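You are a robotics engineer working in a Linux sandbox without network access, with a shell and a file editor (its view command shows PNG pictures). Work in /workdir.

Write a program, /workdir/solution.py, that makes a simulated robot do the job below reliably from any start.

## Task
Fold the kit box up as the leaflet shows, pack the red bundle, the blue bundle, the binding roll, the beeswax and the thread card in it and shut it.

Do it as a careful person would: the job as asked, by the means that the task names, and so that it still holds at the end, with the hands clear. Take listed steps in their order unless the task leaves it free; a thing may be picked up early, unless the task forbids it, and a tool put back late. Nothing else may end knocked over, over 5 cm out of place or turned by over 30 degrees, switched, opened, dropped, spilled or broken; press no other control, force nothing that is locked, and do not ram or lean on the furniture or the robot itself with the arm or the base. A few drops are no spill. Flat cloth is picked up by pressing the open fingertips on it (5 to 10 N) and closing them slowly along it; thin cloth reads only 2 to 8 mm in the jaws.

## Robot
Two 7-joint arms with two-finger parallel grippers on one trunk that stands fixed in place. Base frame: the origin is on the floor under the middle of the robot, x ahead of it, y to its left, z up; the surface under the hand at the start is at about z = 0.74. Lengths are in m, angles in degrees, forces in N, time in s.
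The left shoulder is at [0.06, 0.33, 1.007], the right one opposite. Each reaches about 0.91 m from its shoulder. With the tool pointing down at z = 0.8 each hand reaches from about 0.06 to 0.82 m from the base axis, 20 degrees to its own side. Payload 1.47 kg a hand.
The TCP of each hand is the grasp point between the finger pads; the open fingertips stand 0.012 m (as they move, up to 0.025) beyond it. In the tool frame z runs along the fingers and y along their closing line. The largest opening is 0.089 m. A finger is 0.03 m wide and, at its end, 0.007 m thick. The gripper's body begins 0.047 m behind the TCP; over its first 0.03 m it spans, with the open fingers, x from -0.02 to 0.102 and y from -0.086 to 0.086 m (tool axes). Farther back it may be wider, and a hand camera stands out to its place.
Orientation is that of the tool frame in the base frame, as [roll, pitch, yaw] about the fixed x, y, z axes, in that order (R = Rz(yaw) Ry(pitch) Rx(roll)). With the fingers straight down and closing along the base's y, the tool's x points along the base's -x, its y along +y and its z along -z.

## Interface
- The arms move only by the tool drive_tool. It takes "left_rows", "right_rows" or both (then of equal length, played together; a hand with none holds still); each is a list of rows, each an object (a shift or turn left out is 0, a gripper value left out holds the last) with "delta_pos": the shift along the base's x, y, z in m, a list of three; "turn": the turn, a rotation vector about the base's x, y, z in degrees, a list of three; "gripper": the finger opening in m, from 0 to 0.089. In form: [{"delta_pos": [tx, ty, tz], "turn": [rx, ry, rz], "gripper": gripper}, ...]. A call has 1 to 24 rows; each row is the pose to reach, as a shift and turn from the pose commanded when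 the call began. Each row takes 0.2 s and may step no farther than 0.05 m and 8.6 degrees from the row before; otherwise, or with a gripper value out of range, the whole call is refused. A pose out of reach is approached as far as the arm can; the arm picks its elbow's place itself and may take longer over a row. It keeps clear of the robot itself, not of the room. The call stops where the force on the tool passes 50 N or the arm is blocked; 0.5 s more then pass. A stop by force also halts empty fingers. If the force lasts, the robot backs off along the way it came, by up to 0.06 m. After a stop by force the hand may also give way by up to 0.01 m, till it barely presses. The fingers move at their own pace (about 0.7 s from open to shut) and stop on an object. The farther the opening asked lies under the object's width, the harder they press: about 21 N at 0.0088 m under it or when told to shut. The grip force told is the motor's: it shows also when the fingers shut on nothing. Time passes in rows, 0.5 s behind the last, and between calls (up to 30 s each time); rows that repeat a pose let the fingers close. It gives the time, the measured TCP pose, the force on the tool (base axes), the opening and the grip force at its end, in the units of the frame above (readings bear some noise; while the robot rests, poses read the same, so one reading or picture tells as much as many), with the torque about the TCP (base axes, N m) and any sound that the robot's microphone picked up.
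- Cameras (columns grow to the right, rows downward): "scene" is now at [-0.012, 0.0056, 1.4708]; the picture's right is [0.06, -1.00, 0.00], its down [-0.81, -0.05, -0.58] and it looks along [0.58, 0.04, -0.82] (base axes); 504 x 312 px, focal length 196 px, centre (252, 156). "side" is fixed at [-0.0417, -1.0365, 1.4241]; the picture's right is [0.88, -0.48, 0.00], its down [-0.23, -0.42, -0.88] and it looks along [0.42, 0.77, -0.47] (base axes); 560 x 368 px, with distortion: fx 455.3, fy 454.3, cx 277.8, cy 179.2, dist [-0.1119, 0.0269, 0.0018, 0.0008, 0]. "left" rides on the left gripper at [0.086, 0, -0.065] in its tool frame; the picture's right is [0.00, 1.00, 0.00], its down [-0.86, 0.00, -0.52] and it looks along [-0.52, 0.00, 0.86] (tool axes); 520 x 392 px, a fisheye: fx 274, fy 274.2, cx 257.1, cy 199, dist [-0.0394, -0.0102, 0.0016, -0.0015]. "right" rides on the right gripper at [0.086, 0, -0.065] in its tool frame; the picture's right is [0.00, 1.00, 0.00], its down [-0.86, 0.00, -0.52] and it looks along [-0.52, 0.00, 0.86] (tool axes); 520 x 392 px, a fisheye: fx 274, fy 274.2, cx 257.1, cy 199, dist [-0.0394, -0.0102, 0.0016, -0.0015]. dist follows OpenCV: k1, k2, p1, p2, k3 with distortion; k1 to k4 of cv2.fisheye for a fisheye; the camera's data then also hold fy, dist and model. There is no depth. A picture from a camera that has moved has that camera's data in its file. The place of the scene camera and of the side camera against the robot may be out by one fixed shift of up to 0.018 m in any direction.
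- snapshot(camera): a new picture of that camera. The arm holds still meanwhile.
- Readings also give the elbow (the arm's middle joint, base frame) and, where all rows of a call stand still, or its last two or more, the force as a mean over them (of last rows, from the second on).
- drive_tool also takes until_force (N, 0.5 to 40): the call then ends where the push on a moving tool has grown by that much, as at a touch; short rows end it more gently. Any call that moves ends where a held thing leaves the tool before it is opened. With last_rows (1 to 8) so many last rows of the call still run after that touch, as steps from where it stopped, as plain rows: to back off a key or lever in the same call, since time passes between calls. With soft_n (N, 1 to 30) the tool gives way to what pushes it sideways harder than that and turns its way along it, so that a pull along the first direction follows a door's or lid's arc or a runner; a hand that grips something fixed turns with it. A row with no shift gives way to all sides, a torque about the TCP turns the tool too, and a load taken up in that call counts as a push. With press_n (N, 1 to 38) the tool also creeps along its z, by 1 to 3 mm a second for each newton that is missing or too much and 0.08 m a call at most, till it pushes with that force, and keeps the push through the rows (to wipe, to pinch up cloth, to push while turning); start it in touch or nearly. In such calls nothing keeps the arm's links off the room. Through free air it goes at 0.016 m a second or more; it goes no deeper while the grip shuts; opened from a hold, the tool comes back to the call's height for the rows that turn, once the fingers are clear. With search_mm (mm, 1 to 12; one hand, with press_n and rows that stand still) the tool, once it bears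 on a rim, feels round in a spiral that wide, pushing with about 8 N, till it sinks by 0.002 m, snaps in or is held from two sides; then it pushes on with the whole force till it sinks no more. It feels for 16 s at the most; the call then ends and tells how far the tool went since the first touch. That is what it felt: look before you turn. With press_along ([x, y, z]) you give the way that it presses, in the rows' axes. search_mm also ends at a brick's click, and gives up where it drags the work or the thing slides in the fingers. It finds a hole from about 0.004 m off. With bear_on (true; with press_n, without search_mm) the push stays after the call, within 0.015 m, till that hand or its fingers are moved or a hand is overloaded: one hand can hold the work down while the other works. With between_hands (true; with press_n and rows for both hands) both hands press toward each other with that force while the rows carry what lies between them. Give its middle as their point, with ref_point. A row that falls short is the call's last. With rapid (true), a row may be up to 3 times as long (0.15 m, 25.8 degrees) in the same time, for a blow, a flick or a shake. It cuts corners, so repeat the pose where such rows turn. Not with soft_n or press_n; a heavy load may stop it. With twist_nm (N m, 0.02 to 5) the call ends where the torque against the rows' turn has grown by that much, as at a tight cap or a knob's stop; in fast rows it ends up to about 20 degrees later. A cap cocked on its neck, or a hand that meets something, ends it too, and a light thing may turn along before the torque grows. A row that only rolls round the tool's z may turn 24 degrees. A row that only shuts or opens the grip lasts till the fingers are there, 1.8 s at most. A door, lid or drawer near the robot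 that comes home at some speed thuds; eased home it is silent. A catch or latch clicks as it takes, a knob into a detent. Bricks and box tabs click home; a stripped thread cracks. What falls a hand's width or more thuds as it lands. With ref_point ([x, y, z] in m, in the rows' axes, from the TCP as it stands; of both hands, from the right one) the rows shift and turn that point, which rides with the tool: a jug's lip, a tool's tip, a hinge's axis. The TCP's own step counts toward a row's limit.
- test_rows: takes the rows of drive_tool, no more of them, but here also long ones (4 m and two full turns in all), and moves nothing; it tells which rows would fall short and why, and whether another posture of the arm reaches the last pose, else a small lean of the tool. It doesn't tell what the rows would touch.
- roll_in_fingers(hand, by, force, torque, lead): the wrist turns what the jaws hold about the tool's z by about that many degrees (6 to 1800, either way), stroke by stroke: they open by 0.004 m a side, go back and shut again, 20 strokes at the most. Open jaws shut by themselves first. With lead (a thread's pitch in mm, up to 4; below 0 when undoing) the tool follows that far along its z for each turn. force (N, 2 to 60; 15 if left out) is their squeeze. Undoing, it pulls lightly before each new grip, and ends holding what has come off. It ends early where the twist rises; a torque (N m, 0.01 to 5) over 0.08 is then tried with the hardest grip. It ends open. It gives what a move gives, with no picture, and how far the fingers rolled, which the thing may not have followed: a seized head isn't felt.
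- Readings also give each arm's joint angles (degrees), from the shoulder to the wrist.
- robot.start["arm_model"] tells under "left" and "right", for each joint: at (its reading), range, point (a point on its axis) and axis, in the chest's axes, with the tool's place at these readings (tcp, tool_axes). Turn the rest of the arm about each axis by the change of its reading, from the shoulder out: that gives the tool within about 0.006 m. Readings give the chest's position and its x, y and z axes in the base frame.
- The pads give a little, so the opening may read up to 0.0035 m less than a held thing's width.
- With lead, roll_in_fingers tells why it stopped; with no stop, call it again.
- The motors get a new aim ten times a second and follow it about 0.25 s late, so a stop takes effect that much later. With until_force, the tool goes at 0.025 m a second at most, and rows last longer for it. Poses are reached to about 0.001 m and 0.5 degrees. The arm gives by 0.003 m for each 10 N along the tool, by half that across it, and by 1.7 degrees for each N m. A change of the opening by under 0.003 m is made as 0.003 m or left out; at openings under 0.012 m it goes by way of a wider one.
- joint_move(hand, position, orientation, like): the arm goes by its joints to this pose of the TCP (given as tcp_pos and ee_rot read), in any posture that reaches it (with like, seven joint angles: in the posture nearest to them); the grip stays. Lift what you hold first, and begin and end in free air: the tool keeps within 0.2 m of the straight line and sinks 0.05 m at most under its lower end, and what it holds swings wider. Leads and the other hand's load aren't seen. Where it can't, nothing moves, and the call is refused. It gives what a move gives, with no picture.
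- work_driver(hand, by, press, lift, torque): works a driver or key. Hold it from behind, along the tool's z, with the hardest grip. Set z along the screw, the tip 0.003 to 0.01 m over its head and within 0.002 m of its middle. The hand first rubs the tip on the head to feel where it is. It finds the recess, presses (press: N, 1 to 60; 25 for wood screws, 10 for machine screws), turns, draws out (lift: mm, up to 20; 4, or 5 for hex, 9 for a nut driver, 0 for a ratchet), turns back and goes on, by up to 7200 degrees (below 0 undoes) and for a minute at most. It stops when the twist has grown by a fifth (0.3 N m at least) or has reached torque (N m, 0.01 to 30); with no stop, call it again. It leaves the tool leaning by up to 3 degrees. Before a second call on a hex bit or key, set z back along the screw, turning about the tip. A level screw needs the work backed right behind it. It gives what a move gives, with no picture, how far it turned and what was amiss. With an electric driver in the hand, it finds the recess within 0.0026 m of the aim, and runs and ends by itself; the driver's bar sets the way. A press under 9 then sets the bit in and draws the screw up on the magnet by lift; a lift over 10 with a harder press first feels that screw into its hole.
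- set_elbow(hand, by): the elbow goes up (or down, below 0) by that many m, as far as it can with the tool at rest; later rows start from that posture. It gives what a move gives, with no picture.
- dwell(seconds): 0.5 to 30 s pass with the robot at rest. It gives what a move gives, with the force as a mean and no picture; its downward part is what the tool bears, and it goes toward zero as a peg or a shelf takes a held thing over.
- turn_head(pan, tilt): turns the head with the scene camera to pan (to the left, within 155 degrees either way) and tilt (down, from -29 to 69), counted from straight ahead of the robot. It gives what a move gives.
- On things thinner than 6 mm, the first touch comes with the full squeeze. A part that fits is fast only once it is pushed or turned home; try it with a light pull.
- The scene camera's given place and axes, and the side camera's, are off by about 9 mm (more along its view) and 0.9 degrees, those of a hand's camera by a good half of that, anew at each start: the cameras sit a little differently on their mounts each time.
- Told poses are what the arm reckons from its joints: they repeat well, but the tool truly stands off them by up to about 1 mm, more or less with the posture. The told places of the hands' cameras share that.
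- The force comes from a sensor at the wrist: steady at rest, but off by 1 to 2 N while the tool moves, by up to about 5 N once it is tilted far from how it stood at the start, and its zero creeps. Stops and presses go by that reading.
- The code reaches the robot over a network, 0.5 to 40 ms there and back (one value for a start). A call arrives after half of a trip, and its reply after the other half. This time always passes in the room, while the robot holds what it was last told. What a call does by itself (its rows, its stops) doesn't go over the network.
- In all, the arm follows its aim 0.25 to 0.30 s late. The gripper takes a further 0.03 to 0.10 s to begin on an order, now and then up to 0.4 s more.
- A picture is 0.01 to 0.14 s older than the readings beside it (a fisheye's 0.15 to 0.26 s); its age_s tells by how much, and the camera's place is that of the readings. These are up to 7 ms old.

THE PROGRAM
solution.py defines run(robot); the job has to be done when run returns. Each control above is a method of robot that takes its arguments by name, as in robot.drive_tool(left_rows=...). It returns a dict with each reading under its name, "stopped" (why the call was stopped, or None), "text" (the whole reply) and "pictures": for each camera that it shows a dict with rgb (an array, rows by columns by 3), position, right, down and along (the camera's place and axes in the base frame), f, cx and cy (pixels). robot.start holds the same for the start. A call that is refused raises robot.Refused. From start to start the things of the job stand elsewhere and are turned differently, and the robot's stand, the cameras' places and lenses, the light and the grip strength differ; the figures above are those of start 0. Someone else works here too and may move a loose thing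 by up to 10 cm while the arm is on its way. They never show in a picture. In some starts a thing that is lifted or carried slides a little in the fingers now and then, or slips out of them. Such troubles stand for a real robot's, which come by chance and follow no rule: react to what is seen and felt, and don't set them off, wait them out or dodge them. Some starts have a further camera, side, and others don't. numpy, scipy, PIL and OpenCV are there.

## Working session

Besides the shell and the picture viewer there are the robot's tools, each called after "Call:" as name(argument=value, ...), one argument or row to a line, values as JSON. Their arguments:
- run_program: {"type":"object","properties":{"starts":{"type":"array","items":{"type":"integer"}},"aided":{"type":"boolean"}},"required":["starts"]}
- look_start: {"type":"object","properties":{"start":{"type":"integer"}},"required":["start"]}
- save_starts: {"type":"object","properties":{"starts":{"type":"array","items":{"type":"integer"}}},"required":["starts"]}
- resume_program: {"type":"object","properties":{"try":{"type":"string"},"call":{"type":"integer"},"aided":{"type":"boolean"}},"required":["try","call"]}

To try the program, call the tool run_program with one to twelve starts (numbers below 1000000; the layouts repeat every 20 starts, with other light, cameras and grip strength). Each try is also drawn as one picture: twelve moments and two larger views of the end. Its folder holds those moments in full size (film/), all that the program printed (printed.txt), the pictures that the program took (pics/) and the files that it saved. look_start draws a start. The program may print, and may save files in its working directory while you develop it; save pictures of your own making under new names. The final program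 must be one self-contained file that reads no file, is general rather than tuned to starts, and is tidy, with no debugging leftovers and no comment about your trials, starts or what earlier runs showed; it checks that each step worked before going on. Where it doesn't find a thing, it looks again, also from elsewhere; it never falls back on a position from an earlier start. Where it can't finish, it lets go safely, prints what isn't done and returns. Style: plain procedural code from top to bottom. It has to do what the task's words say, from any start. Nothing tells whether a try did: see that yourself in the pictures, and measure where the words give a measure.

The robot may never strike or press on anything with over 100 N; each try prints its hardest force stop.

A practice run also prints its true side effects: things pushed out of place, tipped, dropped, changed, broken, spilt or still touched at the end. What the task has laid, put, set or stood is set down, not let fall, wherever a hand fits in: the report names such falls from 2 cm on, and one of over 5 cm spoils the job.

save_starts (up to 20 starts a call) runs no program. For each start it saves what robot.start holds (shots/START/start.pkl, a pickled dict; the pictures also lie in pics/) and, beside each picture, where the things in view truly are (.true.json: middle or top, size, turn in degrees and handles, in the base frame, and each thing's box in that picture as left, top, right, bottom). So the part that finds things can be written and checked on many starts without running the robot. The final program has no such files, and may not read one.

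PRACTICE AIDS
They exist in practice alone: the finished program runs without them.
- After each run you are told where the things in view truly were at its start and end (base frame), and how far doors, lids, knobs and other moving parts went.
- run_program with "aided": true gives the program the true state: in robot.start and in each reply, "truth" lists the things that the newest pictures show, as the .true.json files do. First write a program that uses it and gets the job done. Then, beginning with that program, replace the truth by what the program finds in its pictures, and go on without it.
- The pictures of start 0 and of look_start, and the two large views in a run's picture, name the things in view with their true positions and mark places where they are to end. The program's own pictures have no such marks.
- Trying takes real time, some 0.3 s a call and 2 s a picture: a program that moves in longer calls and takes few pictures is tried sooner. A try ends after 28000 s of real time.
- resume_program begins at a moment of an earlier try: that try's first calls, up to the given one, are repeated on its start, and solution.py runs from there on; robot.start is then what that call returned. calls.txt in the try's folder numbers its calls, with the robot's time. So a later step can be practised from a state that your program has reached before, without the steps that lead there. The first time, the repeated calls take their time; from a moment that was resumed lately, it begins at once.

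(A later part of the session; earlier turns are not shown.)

View /workdir/pics/v.png

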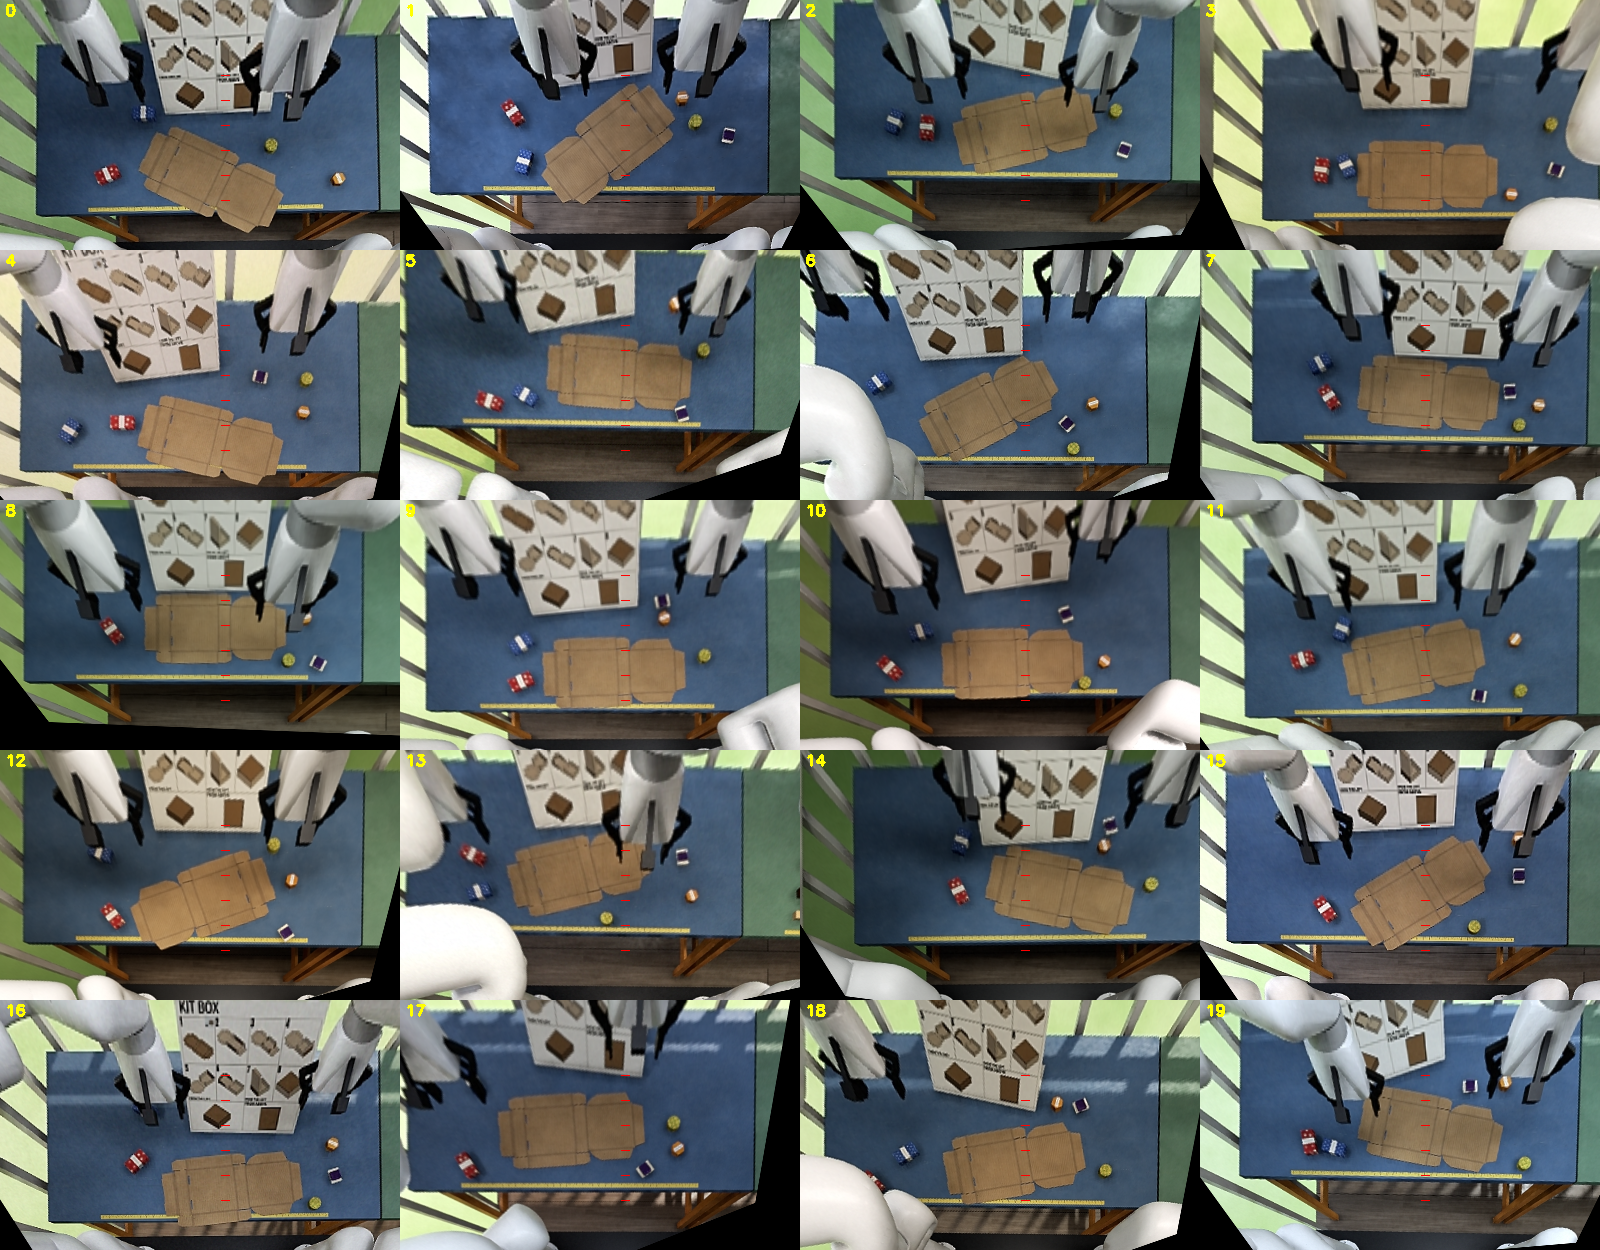

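```bash
cd /workdir
mkdir -p dev/src && cat > dev/src/10_motion.py <<'E'
import math
from types import SimpleNamespace

import cv2
import numpy as np
from scipy.ndimage import map_coordinates
from scipy.optimize import least_squares
from scipy.spatial.transform import Rotation

HANDS = ("left", "right")
SHOULDER = {"left": np.array([0.06, 0.33]), "right": np.array([0.06, -0.33])}
WIDE = 0.089            # largest opening of the fingers
FINGER = 0.007          # thickness of a fingertip
UP = np.array([0.0, 0.0, 1.0])

# What is known of the robot and the box; filled in by run().
rig = SimpleNamespace()
box = SimpleNamespace()


class GiveUp(Exception):
    """A step did not work and cannot be put right."""


# ---------------------------------------------------------------- small maths

def vec(*values):
    return np.array(values, float)


def sin(degrees):
    return np.sin(np.radians(degrees))


def cos(degrees):
    return np.cos(np.radians(degrees))


def wrap(degrees, period=360.0):
    return (degrees + period / 2) % period - period / 2


def heading(direction):
    return math.degrees(math.atan2(direction[1], direction[0]))


def toward(degrees):
    return vec(cos(degrees), sin(degrees))


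def turned(rotation_vector):
    return Rotation.from_rotvec(rotation_vector, degrees=True).as_matrix()


def turn_of(matrix):
    return Rotation.from_matrix(matrix).as_rotvec(degrees=True)


# ---------------------------------------------------------------- moving the hands
# A hand's pose is seven numbers: the point midway between the fingertips' ends (x, y, z),
# the heading of its camera side, the lean of the hand's top toward x and y, and the opening.

def finger_reach(opening):
    """How far the fingertips stand beyond the TCP."""
    return math.sqrt(0.055 ** 2 - ((opening - 0.018) / 2) ** 2) - 0.0296


def tool_frame(pose):
    axes = turned([-pose[5], pose[4], 0]) @ turned([0, 0, pose[3]]) @ np.diag([1.0, -1.0, -1.0])
    return pose[:3] - axes[:, 2] * finger_reach(pose[6]), axes


def unwound(hand, pose):
    """The same pose with its heading counted within the wrist's range."""
    pose = np.array(pose, float)
    outward = heading(pose[:2] - SHOULDER[hand])
    pose[3] = outward + wrap(pose[3] - outward)
    return pose


def measured(hand):
    """The hand's pose by the latest readings."""
    axes = Rotation.from_euler("xyz", rig.reading[hand + "_ee_rot"], degrees=True).as_matrix()
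    tilt = math.degrees(math.acos(min(1.0, -axes[2, 2])))
    lean = tilt * toward(heading(-axes[:, 2]))
    bearing = heading(turned([lean[1], -lean[0], 0]) @ axes[:, 0])
    opening = rig.goal[hand][6]
    tip = np.array(rig.reading[hand + "_tcp_pos"]) + axes[:, 2] * finger_reach(opening)
    return np.r_[tip, rig.goal[hand][3] + wrap(bearing - rig.goal[hand][3]), lean, opening]


def force(hand):
    """The force on the hand, less what it read when it was last free."""
    reading = rig.reading.get(hand + "_mean force", rig.reading[hand + "_force"])
    return np.array(reading) - rig.tare[hand]


def tare(hand):
    wait(0.5)
    rig.tare[hand] = rig.tare[hand] + force(hand)


def wait(seconds):
    rig.reading = rig.robot.dwell(seconds=seconds)


def follow(hand, poses, step=0.04, spin=8.0, **options):
    """Take the hand through the poses. Returns why it stopped short, or None."""
    rows, last = [], rig.goal[hand]
    for pose in poses:
        (p0, r0), (p1, r1) = tool_frame(last), tool_frame(pose)
        swing = abs(pose[3] - last[3]) + np.linalg.norm(pose[4:6] - last[4:6])
        span = max(np.linalg.norm(p1 - p0), np.linalg.norm(pose[:3] - last[:3]))
        count = max(1, math.ceil(max(span / step, swing / spin) - 1e-6))
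        rows += [last + (pose - last) * k / count for k in range(1, count + 1)]
        last = pose
    for first in range(0, len(rows), 24):
        p0, r0 = tool_frame(rig.goal[hand])
        batch, opening = [], rig.goal[hand][6]
        for pose in rows[first:first + 24]:
            p1, r1 = tool_frame(pose)
            batch.append({"delta_pos": (p1 - p0).tolist(), "turn": turn_of(r1 @ r0.T).tolist()})
            if pose[6] != opening:
                batch[-1]["gripper"] = opening = float(np.clip(pose[6], 0, WIDE))
        rig.reading = rig.robot.drive_tool(**{hand + "_rows": batch}, **options)
        rig.goal[hand] = pose
        why = rig.reading["stopped"] or ("out of reach" if "out of reach" in rig.reading["text"] else None)
        if why:
            rig.goal[hand] = measured(hand)
            return why
    return None


def shift(hand, by, **options):
    return follow(hand, [rig.goal[hand] + np.r_[by, 0, 0, 0, 0]], **options)


def move(hand, poses, **options):
    """Like follow, for motions that must not stop short."""
    why = follow(hand, [unwound(hand, pose) for pose in poses], **options)
    if why:
        raise GiveUp(f"the {hand} hand stopped short ({why})")


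def at_height(pose, height):
    return np.r_[pose[:2], box.table + height, pose[3:]]


def travel(hand, pose, height=0.11):
    """Go up to a clear height above the table, across, and down to the pose."""
    here = rig.goal[hand]
    way = [at_height(here, height)] if here[2] < box.table + height else []
    way += [at_height(pose, height)] if pose[2] < box.table + height else []
    move(hand, way + [pose])
    rig.goal[hand] = measured(hand)


def touch_down(hand, depth, push=3.0):
    """Lower the hand until it touches something. Returns whether it did."""
    tare(hand)
    start = rig.goal[hand]
    touched = shift(hand, -depth * UP, until_force=push)
    rig.goal[hand] = np.r_[start[:2], rig.goal[hand][2], start[3:]]
    return bool(touched)


def bear_down(hand, push):
    """From a touch, press straight down with this force."""
    for _ in range(6):
        missing = force(hand) - push * UP
        if abs(missing[2]) < 0.1 * push and np.linalg.norm(missing[:2]) < 0.12 * push:
            return
        shift(hand, missing * vec(0.00015, 0.00015, 0.00026))


# ---------------------------------------------------------------- the box's own frame
# u runs away from the robot along the front crease, v toward the front wall, and heights count
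# from the table. With the lid on the left the frame is a mirror image and the hands change roles.

def box_axes():
    return np.c_[toward(box.turn), box.mirror * toward(box.turn + 90)]


def at(place, bearing, lean=(0, 0), opening=0.0):
    """A hand's pose, given in the box's frame."""
    axes = box_axes()
    return np.r_[box.middle + axes @ place[:2], box.table + place[2],
                 box.turn + box.mirror * bearing, axes @ lean, opening]


def in_base(direction):
    return np.r_[box_axes() @ direction[:2], direction[2] if len(direction) > 2 else 0.0]
E
cat > dev/src/30_fold.py <<'E'


# ---------------------------------------------------------------- folding
BOARD = 0.003


def hold(hand, place, bearing, lean, push=28.0, opening=0.0):
    """Pin the card to the table with the fingertips."""
    travel(hand, at(np.r_[place, 0.014], bearing, lean, opening))
    if not touch_down(hand, 0.02):
        raise GiveUp("found no card to hold down")
    bear_down(hand, push)


def let_go(hand, height=0.11):
    move(hand, [at_height(rig.goal[hand], height)])


def edge_pose(edge, out, bearing, lean, opening=0.0):
    """The pose that has the leading edge of the fingertips at `edge`, the hand leaning along `out`."""
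    half = FINGER + opening / 2
    return at(edge + half * np.r_[cos(lean) * out, -sin(lean)], bearing, lean * out, opening)


def on_panel(hinge, out, radius, angle, proud=0.0):
    """A point of a panel that lay along `out` and is folded by `angle`, `proud` of its middle plane on the outer side."""
    return np.r_[hinge + out * (radius * cos(angle) + proud * sin(angle)),
                 BOARD / 2 + radius * sin(angle) - proud * cos(angle)]


def pry_up(hand, hinge, out, length, bearing, push=17.0, top=60):
    """Raise a flat panel by pressing on its cut edge and carrying that edge along its arc."""
    inward = -in_base(out)
    travel(hand, edge_pose(np.r_[hinge + out * (length + 0.006), 0.008], out, bearing, -2))
    if not touch_down(hand, 0.016):
        raise GiveUp("found no table beside the card")
    shift(hand, 0.002 * inward - 0.003 * UP)
    for _ in range(16):
        felt = force(hand)
        dev_log("pry", hand)
        if -felt @ inward > push:
            break
        shift(hand, inward * np.clip((push + felt @ inward) * 0.0003, 0.001, 0.003)
              - UP * np.clip((3.0 - felt[2]) * 0.0003, 0, 0.001))
    start = rig.goal[hand]
    arc = [start + np.r_[inward * length * (1 - cos(a)) + UP * (length - 0.002) * sin(a), 0, 0, 0, 0]
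           for a in np.linspace(0, top, 13)[1:]]
    move(hand, arc)
    dev_log("pried", hand)
    raised = np.linalg.norm(force(hand)) > 4.0
    back = [arc[k] - np.r_[inward * gap, 0, 0, 0, 0] for k, gap in ((9, 0.004), (7, 0.010), (5, 0.018))]
    move(hand, back)
    rig.goal[hand] = measured(hand)
    return raised


def overfold(hand, hinge, out, length, bearing, angle, seconds=8.0):
    """Push a half-raised panel over to `angle` and hold it there, so that it springs back to upright."""
    def pose(a):
        overlap = 0.007 * np.clip((a - 30) / 40, 0, 1)
        edge = on_panel(hinge, out, length - overlap, a, BOARD / 2) - UP * (0.007 - overlap)
        return edge_pose(edge, out, bearing, 20)
    first = pose(18)
    first[2] = max(first[2], box.table + 0.004)
    outside = first + np.r_[in_base(out) * 0.008, 0, 0, 0, 0]
    move(hand, [np.r_[outside[:2], rig.goal[hand][2], outside[3:]], outside])
    tare(hand)
    move(hand, [first] + [pose(a) for a in np.linspace(30, angle, 20)])
    wait(seconds)
    dev_log("overfolded", hand); dev_angles(hand)
    folded = np.linalg.norm(force(hand)) > 2.0
    move(hand, [pose(a) for a in np.linspace(angle, 95, 5)] + [pose(95) + np.r_[in_base(out) * 0.015 + 0.02 * UP, 0, 0, 0, 0]])
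    return folded


def fold_side(pusher, holder, side):
    out, hinge = vec(side, 0), vec(side * 0.0915, 0)
    bearing = {box.front_hand: -90, box.lid_hand: 90}
    hold(holder, vec(-side * 0.028, 0), bearing[holder], -12 * out)
    dev_locate()
    pry_up(pusher, hinge, out, 0.0485, bearing[pusher])
    dev_locate()
    overfold(pusher, hinge, out, 0.0485, bearing[pusher], 150)
    dev_angles(pusher)


def fold_ear(hand, side, end, bearing, angle=155):
    """Sweep an ear in round its hinge at the side wall's end."""
    hinge = vec(side * 0.093, end * 0.0932)

    def pose(a, gap=0.0):
        along, inward = vec(-side * sin(a), end * cos(a)), vec(-side * cos(a), -end * sin(a))
        half = 0.015 * abs(inward @ toward(bearing)) + FINGER * abs(inward @ toward(bearing + 90))
        return at(np.r_[hinge + 0.038 * along - inward * (half + BOARD / 2 + gap), 0.012], bearing, -10 * inward)
    travel(hand, pose(-25, 0.008))
    tare(hand)
    move(hand, [pose(a) for a in np.linspace(-15, angle, 18)])
    wait(5)
    dev_log("ear", hand); dev_angles(hand)
    move(hand, [pose(angle - 20), at_height(pose(angle - 50), 0.03), at_height(pose(angle - 70), 0.06)])
E
cat > dev/src/80_dev.py <<'E'


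np.set_printoptions(precision=4, suppress=True, linewidth=200)
TRUTH = {}
FLAT = {'front wall': (0, 0.1208), 'wall top': (0, 0.1482), 'inner wall': (0, 0.1751), 'back wall': (0, -0.1208), 'lid': (0, -0.2362), 'lid flap': (0, -0.3474)}
def dev_truth(reply):
    now = {t['name']: t for t in reply.get('truth') or []}
    TRUTH.update(now); return now
def dev_log(tag, hand):
    p = measured(hand); A = box_axes(); f = force(hand)
    print(f"  {tag} t={rig.reading['time']} {hand} tip", np.round(np.r_[A.T @ (p[:2] - box.middle), p[2] - box.table] * 1000, 1), 'F', np.round(np.r_[A.T @ f[:2], f[2]], 1), rig.reading[hand + '_gripper_width'], dev_sound())
def dev_sound():
    return ' '.join(l for l in rig.reading['text'].split('\n') if any(w in l for w in ('sound', 'click', 'thud', 'heard')))
def dev_angles(*cams):
    now = {}
    for c in cams or ('scene',): now.update(dev_truth(rig.robot.snapshot(camera=c)))
    b = TRUTH.get('kit box')
    if b: print('    ', b['centre'], b['yaw'], b['tilt'], {n[8:].replace('left', 'L').replace('right', 'R'): v['now'] for n, v in now.items() if 'now' in v and abs(v['now']) > 0.3 and n.startswith('kit')})
def dev_locate(reply=None):
    now = dev_truth(reply or rig.robot.snapshot(camera='scene'))
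    if 'kit box' not in now: now = dev_truth(rig.robot.snapshot(camera='side'))
    b = TRUTH['kit box']; box.middle = vec(*b['centre'][:2]); box.table = 0.74
    box.mirror = 1 if abs(b['yaw']) > 90 else -1
    box.turn = wrap(b['yaw'] + (180 if box.mirror > 0 else 0))
    box.front_hand, box.lid_hand = HANDS[::box.mirror]
    ax = [v['axis'] for n, v in now.items() if 'axis' in v and any(n == 'kit box ' + k for k in FLAT)]
    far = [(vec(*now['kit box ' + k]['centre'][:2]) - box.middle, v[1]) for k, v in FLAT.items() if 'kit box ' + k in now]
    if far:
        d = sum(p * (p @ box_axes()[:, 1]) for p, w in far); t = wrap(heading(d) - 90 * box.mirror)
        if abs(wrap(t - box.turn)) < 1.0: box.turn += np.clip(wrap(t - box.turn), -0.5, 0.5)
def dev_start(robot):
    rig.robot, rig.reading = robot, robot.start
    rig.tare = {h: np.zeros(3) for h in HANDS}; rig.goal = {}
    for h in HANDS:
        w = robot.start[h + '_gripper_width']
        rig.goal[h] = vec(0, 0, 0, 0, 0, 0, WIDE if w > 0.088 else 0.0 if w < 0.001 else w)
        p = unwound(h, measured(h)); j7 = robot.start[h + '_joint angles'][6]
        rel = p[3] - heading(p[:2] - SHOULDER[h]); want = j7 if h == 'left' else -j7
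        p[3] += 360 * round((want - rel) / 360)
        rig.goal[h] = p
    dev_locate()
E
cat > dev/t.py <<'E'
def run(robot):
    dev_start(robot)
    F, K = box.front_hand, box.lid_hand
    move(F, [at(vec(0.05, 0.22, 0.22), -90)])
    move(K, [at(vec(-0.05, -0.2, 0.22), 90)])
    fold_side(F, K, 1)
    let_go(K); travel(K, at(vec(-0.16, -0.05, 0.12), 90))
    fold_side(K, F, -1)
    let_go(F); travel(F, at(vec(0, 0.2, 0.12), -90))
    hold(K, vec(0, -0.05), 90, (0, -15), 15, 0.07); dev_locate()
    for s in (1, -1): fold_ear(F, s, 1, -90)
    dev_angles(F)
    let_go(K); travel(K, at(vec(0, -0.2, 0.12), 90))
    hold(F, vec(0, 0.05), -90, (0, 15), 15, 0.07); dev_locate()
    for s in (1, -1): fold_ear(K, s, -1, 90)
    let_go(F); travel(F, at(vec(0, 0.25, 0.2), -90)); travel(K, at(vec(0, -0.25, 0.2), 90))
    dev_angles(F, K, 'scene', 'side')
E
cat > dev/build.sh <<'E'
#!/bin/bash
cd /workdir; cat dev/src/[1-8]*.py ${1:-dev/t.py} > solution.py; python3 -m py_compile solution.py
E
chmod +x dev/build.sh; dev/build.sh
```

```text
(no output)
```

```bash
cd /workdir && ls dev dev/src runs && cat dev/src/10_motion.py
```

```text
dev:
base.py
build.sh
e1.py
e2.py
fit0.py
mosaic.npy
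p.sh
src
t.py
view.py

dev/src:
10_motion.py
30_fold.py
80_dev.py

runs:
002_start0
003_start10
004_start10
005_start10
006_start10
007_start10
008_start10
009_start10
010_start10
import math
from types import SimpleNamespace

import cv2
import numpy as np
from scipy.ndimage import map_coordinates
from scipy.optimize import least_squares
from scipy.spatial.transform import Rotation

HANDS = ("left", "right")
SHOULDER = {"left": np.array([0.06, 0.33]), "right": np.array([0.06, -0.33])}
WIDE = 0.089            # largest opening of the fingers
FINGER = 0.007          # thickness of a fingertip
UP = np.array([0.0, 0.0, 1.0])

# What is known of the robot and the box; filled in by run().
rig = SimpleNamespace()
box = SimpleNamespace()


class GiveUp(Exception):
    """A step did not work and cannot be put right."""


# ---------------------------------------------------------------- small maths

def vec(*values):
    return np.array(values, float)


def sin(degrees):
    return np.sin(np.radians(degrees))


def cos(degrees):
    return np.cos(np.radians(degrees))


def wrap(degrees, period=360.0):
    return (degrees + period / 2) % period - period / 2


def heading(direction):
    return math.degrees(math.atan2(direction[1], direction[0]))


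def toward(degrees):
    return vec(cos(degrees), sin(degrees))


def turned(rotation_vector):
    return Rotation.from_rotvec(rotation_vector, degrees=True).as_matrix()


def turn_of(matrix):
    return Rotation.from_matrix(matrix).as_rotvec(degrees=True)


# ---------------------------------------------------------------- moving the hands
# A hand's pose is seven numbers: the point midway between the fingertips' ends (x, y, z),
# the heading of its camera side, the lean of the hand's top toward x and y, and the opening.

def finger_reach(opening):
    """How far the fingertips stand beyond the TCP."""
    return math.sqrt(0.055 ** 2 - ((opening - 0.018) / 2) ** 2) - 0.0296


def tool_frame(pose):
    axes = turned([-pose[5], pose[4], 0]) @ turned([0, 0, pose[3]]) @ np.diag([1.0, -1.0, -1.0])
    return pose[:3] - axes[:, 2] * finger_reach(pose[6]), axes


def unwound(hand, pose):
    """The same pose with its heading counted within the wrist's range."""
    pose = np.array(pose, float)
    outward = heading(pose[:2] - SHOULDER[hand])
    pose[3] = outward + wrap(pose[3] - outward)
    return pose


def measured(hand):
    """The hand's pose by the latest readings."""
    axes = Rotation.from_euler("xyz", rig.reading[hand + "_ee_rot"], degrees=True).as_matrix()
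    tilt = math.degrees(math.acos(min(1.0, -axes[2, 2])))
    lean = tilt * toward(heading(-axes[:, 2]))
    bearing = heading(turned([lean[1], -lean[0], 0]) @ axes[:, 0])
    opening = rig.goal[hand][6]
    tip = np.array(rig.reading[hand + "_tcp_pos"]) + axes[:, 2] * finger_reach(opening)
    return np.r_[tip, rig.goal[hand][3] + wrap(bearing - rig.goal[hand][3]), lean, opening]


def force(hand):
    """The force on the hand, less what it read when it was last free."""
    reading = rig.reading.get(hand + "_mean force", rig.reading[hand + "_force"])
    return np.array(reading) - rig.tare[hand]


def tare(hand):
    wait(0.5)
    rig.tare[hand] = rig.tare[hand] + force(hand)


def wait(seconds):
    rig.reading = rig.robot.dwell(seconds=seconds)


def follow(hand, poses, step=0.04, spin=8.0, **options):
    """Take the hand through the poses. Returns why it stopped short, or None."""
    rows, last = [], rig.goal[hand]
    for pose in poses:
        (p0, r0), (p1, r1) = tool_frame(last), tool_frame(pose)
        swing = abs(pose[3] - last[3]) + np.linalg.norm(pose[4:6] - last[4:6])
        span = max(np.linalg.norm(p1 - p0), np.linalg.norm(pose[:3] - last[:3]))
        count = max(1, math.ceil(max(span / step, swing / spin) - 1e-6))
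        rows += [last + (pose - last) * k / count for k in range(1, count + 1)]
        last = pose
    for first in range(0, len(rows), 24):
        p0, r0 = tool_frame(rig.goal[hand])
        batch, opening = [], rig.goal[hand][6]
        for pose in rows[first:first + 24]:
            p1, r1 = tool_frame(pose)
            batch.append({"delta_pos": (p1 - p0).tolist(), "turn": turn_of(r1 @ r0.T).tolist()})
            if pose[6] != opening:
                batch[-1]["gripper"] = opening = float(np.clip(pose[6], 0, WIDE))
        rig.reading = rig.robot.drive_tool(**{hand + "_rows": batch}, **options)
        rig.goal[hand] = pose
        why = rig.reading["stopped"] or ("out of reach" if "out of reach" in rig.reading["text"] else None)
        if why:
            rig.goal[hand] = measured(hand)
            return why
    return None


def shift(hand, by, **options):
    return follow(hand, [rig.goal[hand] + np.r_[by, 0, 0, 0, 0]], **options)


def move(hand, poses, **options):
    """Like follow, for motions that must not stop short."""
    why = follow(hand, [unwound(hand, pose) for pose in poses], **options)
    if why:
        raise GiveUp(f"the {hand} hand stopped short ({why})")


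def at_height(pose, height):
    return np.r_[pose[:2], box.table + height, pose[3:]]


def travel(hand, pose, height=0.11):
    """Go up to a clear height above the table, across, and down to the pose."""
    here = rig.goal[hand]
    way = [at_height(here, height)] if here[2] < box.table + height else []
    way += [at_height(pose, height)] if pose[2] < box.table + height else []
    move(hand, way + [pose])
    rig.goal[hand] = measured(hand)


def touch_down(hand, depth, push=3.0):
    """Lower the hand until it touches something. Returns whether it did."""
    tare(hand)
    start = rig.goal[hand]
    touched = shift(hand, -depth * UP, until_force=push)
    rig.goal[hand] = np.r_[start[:2], rig.goal[hand][2], start[3:]]
    return bool(touched)


def bear_down(hand, push):
    """From a touch, press straight down with this force."""
    for _ in range(6):
        missing = force(hand) - push * UP
        if abs(missing[2]) < 0.1 * push and np.linalg.norm(missing[:2]) < 0.12 * push:
            return
        shift(hand, missing * vec(0.00015, 0.00015, 0.00026))


# ---------------------------------------------------------------- the box's own frame
# u runs away from the robot along the front crease, v toward the front wall, and heights count
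# from the table. With the lid on the left the frame is a mirror image and the hands change roles.

def box_axes():
    return np.c_[toward(box.turn), box.mirror * toward(box.turn + 90)]


def at(place, bearing, lean=(0, 0), opening=0.0):
    """A hand's pose, given in the box's frame."""
    axes = box_axes()
    return np.r_[box.middle + axes @ place[:2], box.table + place[2],
                 box.turn + box.mirror * bearing, axes @ lean, opening]


def in_base(direction):
    return np.r_[box_axes() @ direction[:2], direction[2] if len(direction) > 2 else 0.0]
```

```bash
cd /workdir && cat dev/src/30_fold.py dev/src/80_dev.py dev/t.py dev/build.sh dev/p.sh dev/view.py
```

```text
# ---------------------------------------------------------------- folding
BOARD = 0.003


def hold(hand, place, bearing, lean, push=28.0, opening=0.0):
    """Pin the card to the table with the fingertips."""
    travel(hand, at(np.r_[place, 0.014], bearing, lean, opening))
    if not touch_down(hand, 0.02):
        raise GiveUp("found no card to hold down")
    bear_down(hand, push)


def let_go(hand, height=0.11):
    move(hand, [at_height(rig.goal[hand], height)])


def edge_pose(edge, out, bearing, lean, opening=0.0):
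    """The pose that has the leading edge of the fingertips at `edge`, the hand leaning along `out`."""
    half = FINGER + opening / 2
    return at(edge + half * np.r_[cos(lean) * out, -sin(lean)], bearing, lean * out, opening)


def on_panel(hinge, out, radius, angle, proud=0.0):
    """A point of a panel that lay along `out` and is folded by `angle`, `proud` of its middle plane on the outer side."""
    return np.r_[hinge + out * (radius * cos(angle) + proud * sin(angle)),
                 BOARD / 2 + radius * sin(angle) - proud * cos(angle)]


def pry_up(hand, hinge, out, length, bearing, push=17.0, top=60):
    """Raise a flat panel by pressing on its cut edge and carrying that edge along its arc."""
    inward = -in_base(out)
    travel(hand, edge_pose(np.r_[hinge + out * (length + 0.006), 0.008], out, bearing, -2))
    if not touch_down(hand, 0.016):
        raise GiveUp("found no table beside the card")
    shift(hand, 0.002 * inward - 0.003 * UP)
    for _ in range(16):
        felt = force(hand)
        dev_log("pry", hand)
        if -felt @ inward > push:
            break
        shift(hand, inward * np.clip((push + felt @ inward) * 0.0003, 0.001, 0.003)
              - UP * np.clip((3.0 - felt[2]) * 0.0003, 0, 0.001))
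    start = rig.goal[hand]
    arc = [start + np.r_[inward * length * (1 - cos(a)) + UP * (length - 0.002) * sin(a), 0, 0, 0, 0]
           for a in np.linspace(0, top, 13)[1:]]
    move(hand, arc)
    dev_log("pried", hand)
    raised = np.linalg.norm(force(hand)) > 4.0
    back = [arc[k] - np.r_[inward * gap, 0, 0, 0, 0] for k, gap in ((9, 0.004), (7, 0.010), (5, 0.018))]
    move(hand, back)
    rig.goal[hand] = measured(hand)
    return raised


def overfold(hand, hinge, out, length, bearing, angle, seconds=8.0):
    """Push a half-raised panel over to `angle` and hold it there, so that it springs back to upright."""
    def pose(a):
        overlap = 0.007 * np.clip((a - 30) / 40, 0, 1)
        edge = on_panel(hinge, out, length - overlap, a, BOARD / 2) - UP * (0.007 - overlap)
        return edge_pose(edge, out, bearing, 20)
    first = pose(18)
    first[2] = max(first[2], box.table + 0.004)
    outside = first + np.r_[in_base(out) * 0.008, 0, 0, 0, 0]
    move(hand, [np.r_[outside[:2], rig.goal[hand][2], outside[3:]], outside])
    tare(hand)
    move(hand, [first] + [pose(a) for a in np.linspace(30, angle, 20)])
    wait(seconds)
    dev_log("overfolded", hand); dev_angles(hand)
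    folded = np.linalg.norm(force(hand)) > 2.0
    move(hand, [pose(a) for a in np.linspace(angle, 95, 5)] + [pose(95) + np.r_[in_base(out) * 0.015 + 0.02 * UP, 0, 0, 0, 0]])
    return folded


def fold_side(pusher, holder, side):
    out, hinge = vec(side, 0), vec(side * 0.0915, 0)
    bearing = {box.front_hand: -90, box.lid_hand: 90}
    hold(holder, vec(-side * 0.028, 0), bearing[holder], -12 * out)
    dev_locate()
    pry_up(pusher, hinge, out, 0.0485, bearing[pusher])
    dev_locate()
    overfold(pusher, hinge, out, 0.0485, bearing[pusher], 150)
    dev_angles(pusher)


def fold_ear(hand, side, end, bearing, angle=155):
    """Sweep an ear in round its hinge at the side wall's end."""
    hinge = vec(side * 0.093, end * 0.0932)

    def pose(a, gap=0.0):
        along, inward = vec(-side * sin(a), end * cos(a)), vec(-side * cos(a), -end * sin(a))
        half = 0.015 * abs(inward @ toward(bearing)) + FINGER * abs(inward @ toward(bearing + 90))
        return at(np.r_[hinge + 0.038 * along - inward * (half + BOARD / 2 + gap), 0.012], bearing, -10 * inward)
    travel(hand, pose(-25, 0.008))
    tare(hand)
    move(hand, [pose(a) for a in np.linspace(-15, angle, 18)])
    wait(5)
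    dev_log("ear", hand); dev_angles(hand)
    move(hand, [pose(angle - 20), at_height(pose(angle - 50), 0.03), at_height(pose(angle - 70), 0.06)])


np.set_printoptions(precision=4, suppress=True, linewidth=200)
TRUTH = {}
FLAT = {'front wall': (0, 0.1208), 'wall top': (0, 0.1482), 'inner wall': (0, 0.1751), 'back wall': (0, -0.1208), 'lid': (0, -0.2362), 'lid flap': (0, -0.3474)}
def dev_truth(reply):
    now = {t['name']: t for t in reply.get('truth') or []}
    TRUTH.update(now); return now
def dev_log(tag, hand):
    p = measured(hand); A = box_axes(); f = force(hand)
    print(f"  {tag} t={rig.reading['time']} {hand} tip", np.round(np.r_[A.T @ (p[:2] - box.middle), p[2] - box.table] * 1000, 1), 'F', np.round(np.r_[A.T @ f[:2], f[2]], 1), rig.reading[hand + '_gripper_width'], dev_sound())
def dev_sound():
    return ' '.join(l for l in rig.reading['text'].split('\n') if any(w in l for w in ('sound', 'click', 'thud', 'heard')))
def dev_angles(*cams):
    now = {}
    for c in cams or ('scene',): now.update(dev_truth(rig.robot.snapshot(camera=c)))
    b = TRUTH.get('kit box')
    if b: print('    ', b['centre'], b['yaw'], b['tilt'], {n[8:].replace('left', 'L').replace('right', 'R'): v['now'] for n, v in now.items() if 'now' in v and abs(v['now']) > 0.3 and n.startswith('kit')})
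def dev_locate(reply=None):
    now = dev_truth(reply or rig.robot.snapshot(camera='scene'))
    if 'kit box' not in now: now = dev_truth(rig.robot.snapshot(camera='side'))
    b = TRUTH['kit box']; box.middle = vec(*b['centre'][:2]); box.table = 0.74
    box.mirror = 1 if abs(b['yaw']) > 90 else -1
    box.turn = wrap(b['yaw'] + (180 if box.mirror > 0 else 0))
    box.front_hand, box.lid_hand = HANDS[::box.mirror]
    ax = [v['axis'] for n, v in now.items() if 'axis' in v and any(n == 'kit box ' + k for k in FLAT)]
    far = [(vec(*now['kit box ' + k]['centre'][:2]) - box.middle, v[1]) for k, v in FLAT.items() if 'kit box ' + k in now]
    if far:
        d = sum(p * (p @ box_axes()[:, 1]) for p, w in far); t = wrap(heading(d) - 90 * box.mirror)
        if abs(wrap(t - box.turn)) < 1.0: box.turn += np.clip(wrap(t - box.turn), -0.5, 0.5)
def dev_start(robot):
    rig.robot, rig.reading = robot, robot.start
    rig.tare = {h: np.zeros(3) for h in HANDS}; rig.goal = {}
    for h in HANDS:
        w = robot.start[h + '_gripper_width']
        rig.goal[h] = vec(0, 0, 0, 0, 0, 0, WIDE if w > 0.088 else 0.0 if w < 0.001 else w)
        p = unwound(h, measured(h)); j7 = robot.start[h + '_joint angles'][6]
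        rel = p[3] - heading(p[:2] - SHOULDER[h]); want = j7 if h == 'left' else -j7
        p[3] += 360 * round((want - rel) / 360)
        rig.goal[h] = p
    dev_locate()
def run(robot):
    dev_start(robot)
    F, K = box.front_hand, box.lid_hand
    move(F, [at(vec(0.05, 0.22, 0.22), -90)])
    move(K, [at(vec(-0.05, -0.2, 0.22), 90)])
    fold_side(F, K, 1)
    let_go(K); travel(K, at(vec(-0.16, -0.05, 0.12), 90))
    fold_side(K, F, -1)
    let_go(F); travel(F, at(vec(0, 0.2, 0.12), -90))
    hold(K, vec(0, -0.05), 90, (0, -15), 15, 0.07); dev_locate()
    for s in (1, -1): fold_ear(F, s, 1, -90)
    dev_angles(F)
    let_go(K); travel(K, at(vec(0, -0.2, 0.12), 90))
    hold(F, vec(0, 0.05), -90, (0, 15), 15, 0.07); dev_locate()
    for s in (1, -1): fold_ear(K, s, -1, 90)
    let_go(F); travel(F, at(vec(0, 0.25, 0.2), -90)); travel(K, at(vec(0, -0.25, 0.2), 90))
    dev_angles(F, K, 'scene', 'side')
#!/bin/bash
cd /workdir; cat dev/src/[1-8]*.py ${1:-dev/t.py} > solution.py; python3 -m py_compile solution.py
#!/bin/bash
cat $(ls -d /workdir/runs/* | tail -1)/printed.txt | cut -c1-${2:-220} | head -${1:-100}
import sys,glob,json,numpy as np,cv2
from PIL import Image, ImageDraw
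def load(path):
    c=json.load(open(path[:-4]+'.json')); c={k:(np.array(v) if isinstance(v,list) else v) for k,v in c.items()}
    c['rgb']=np.array(Image.open(path).convert('RGB')); return c
def sheet(files,cols=3,scale=1.0,out='/workdir/pics/v.png',crop=None,rot=False):
    ims=[]
    for f in files:
        im=Image.open(f).convert('RGB')
        if crop: im=im.crop(crop)
        if rot: im=im.rotate(180)
        im=im.resize((int(im.width*scale),int(im.height*scale)),Image.LANCZOS)
        ImageDraw.Draw(im).text((3,3),f.split('/')[-1][:-4],fill=(255,255,0)); ims.append(im)
    w=max(i.width for i in ims);h=max(i.height for i in ims)
    W=Image.new('RGB',(w*min(cols,len(ims)),h*((len(ims)+cols-1)//cols)))
    for i,im in enumerate(ims): W.paste(im,((i%cols)*w,(i//cols)*h))
    W.save(out)
if __name__=='__main__':
    import argparse
    a=argparse.ArgumentParser();a.add_argument('files',nargs='+');a.add_argument('-c',type=int,default=3);a.add_argument('-s',type=float,default=1);a.add_argument('--crop');a.add_argument('-o',default='/workdir/pics/v.png');a.add_argument('-r',action='store_true')
    a=a.parse_args(); sheet(a.files,a.c,a.s,a.o,tuple(map(int,a.crop.split(','))) if a.crop else None,a.r)
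```

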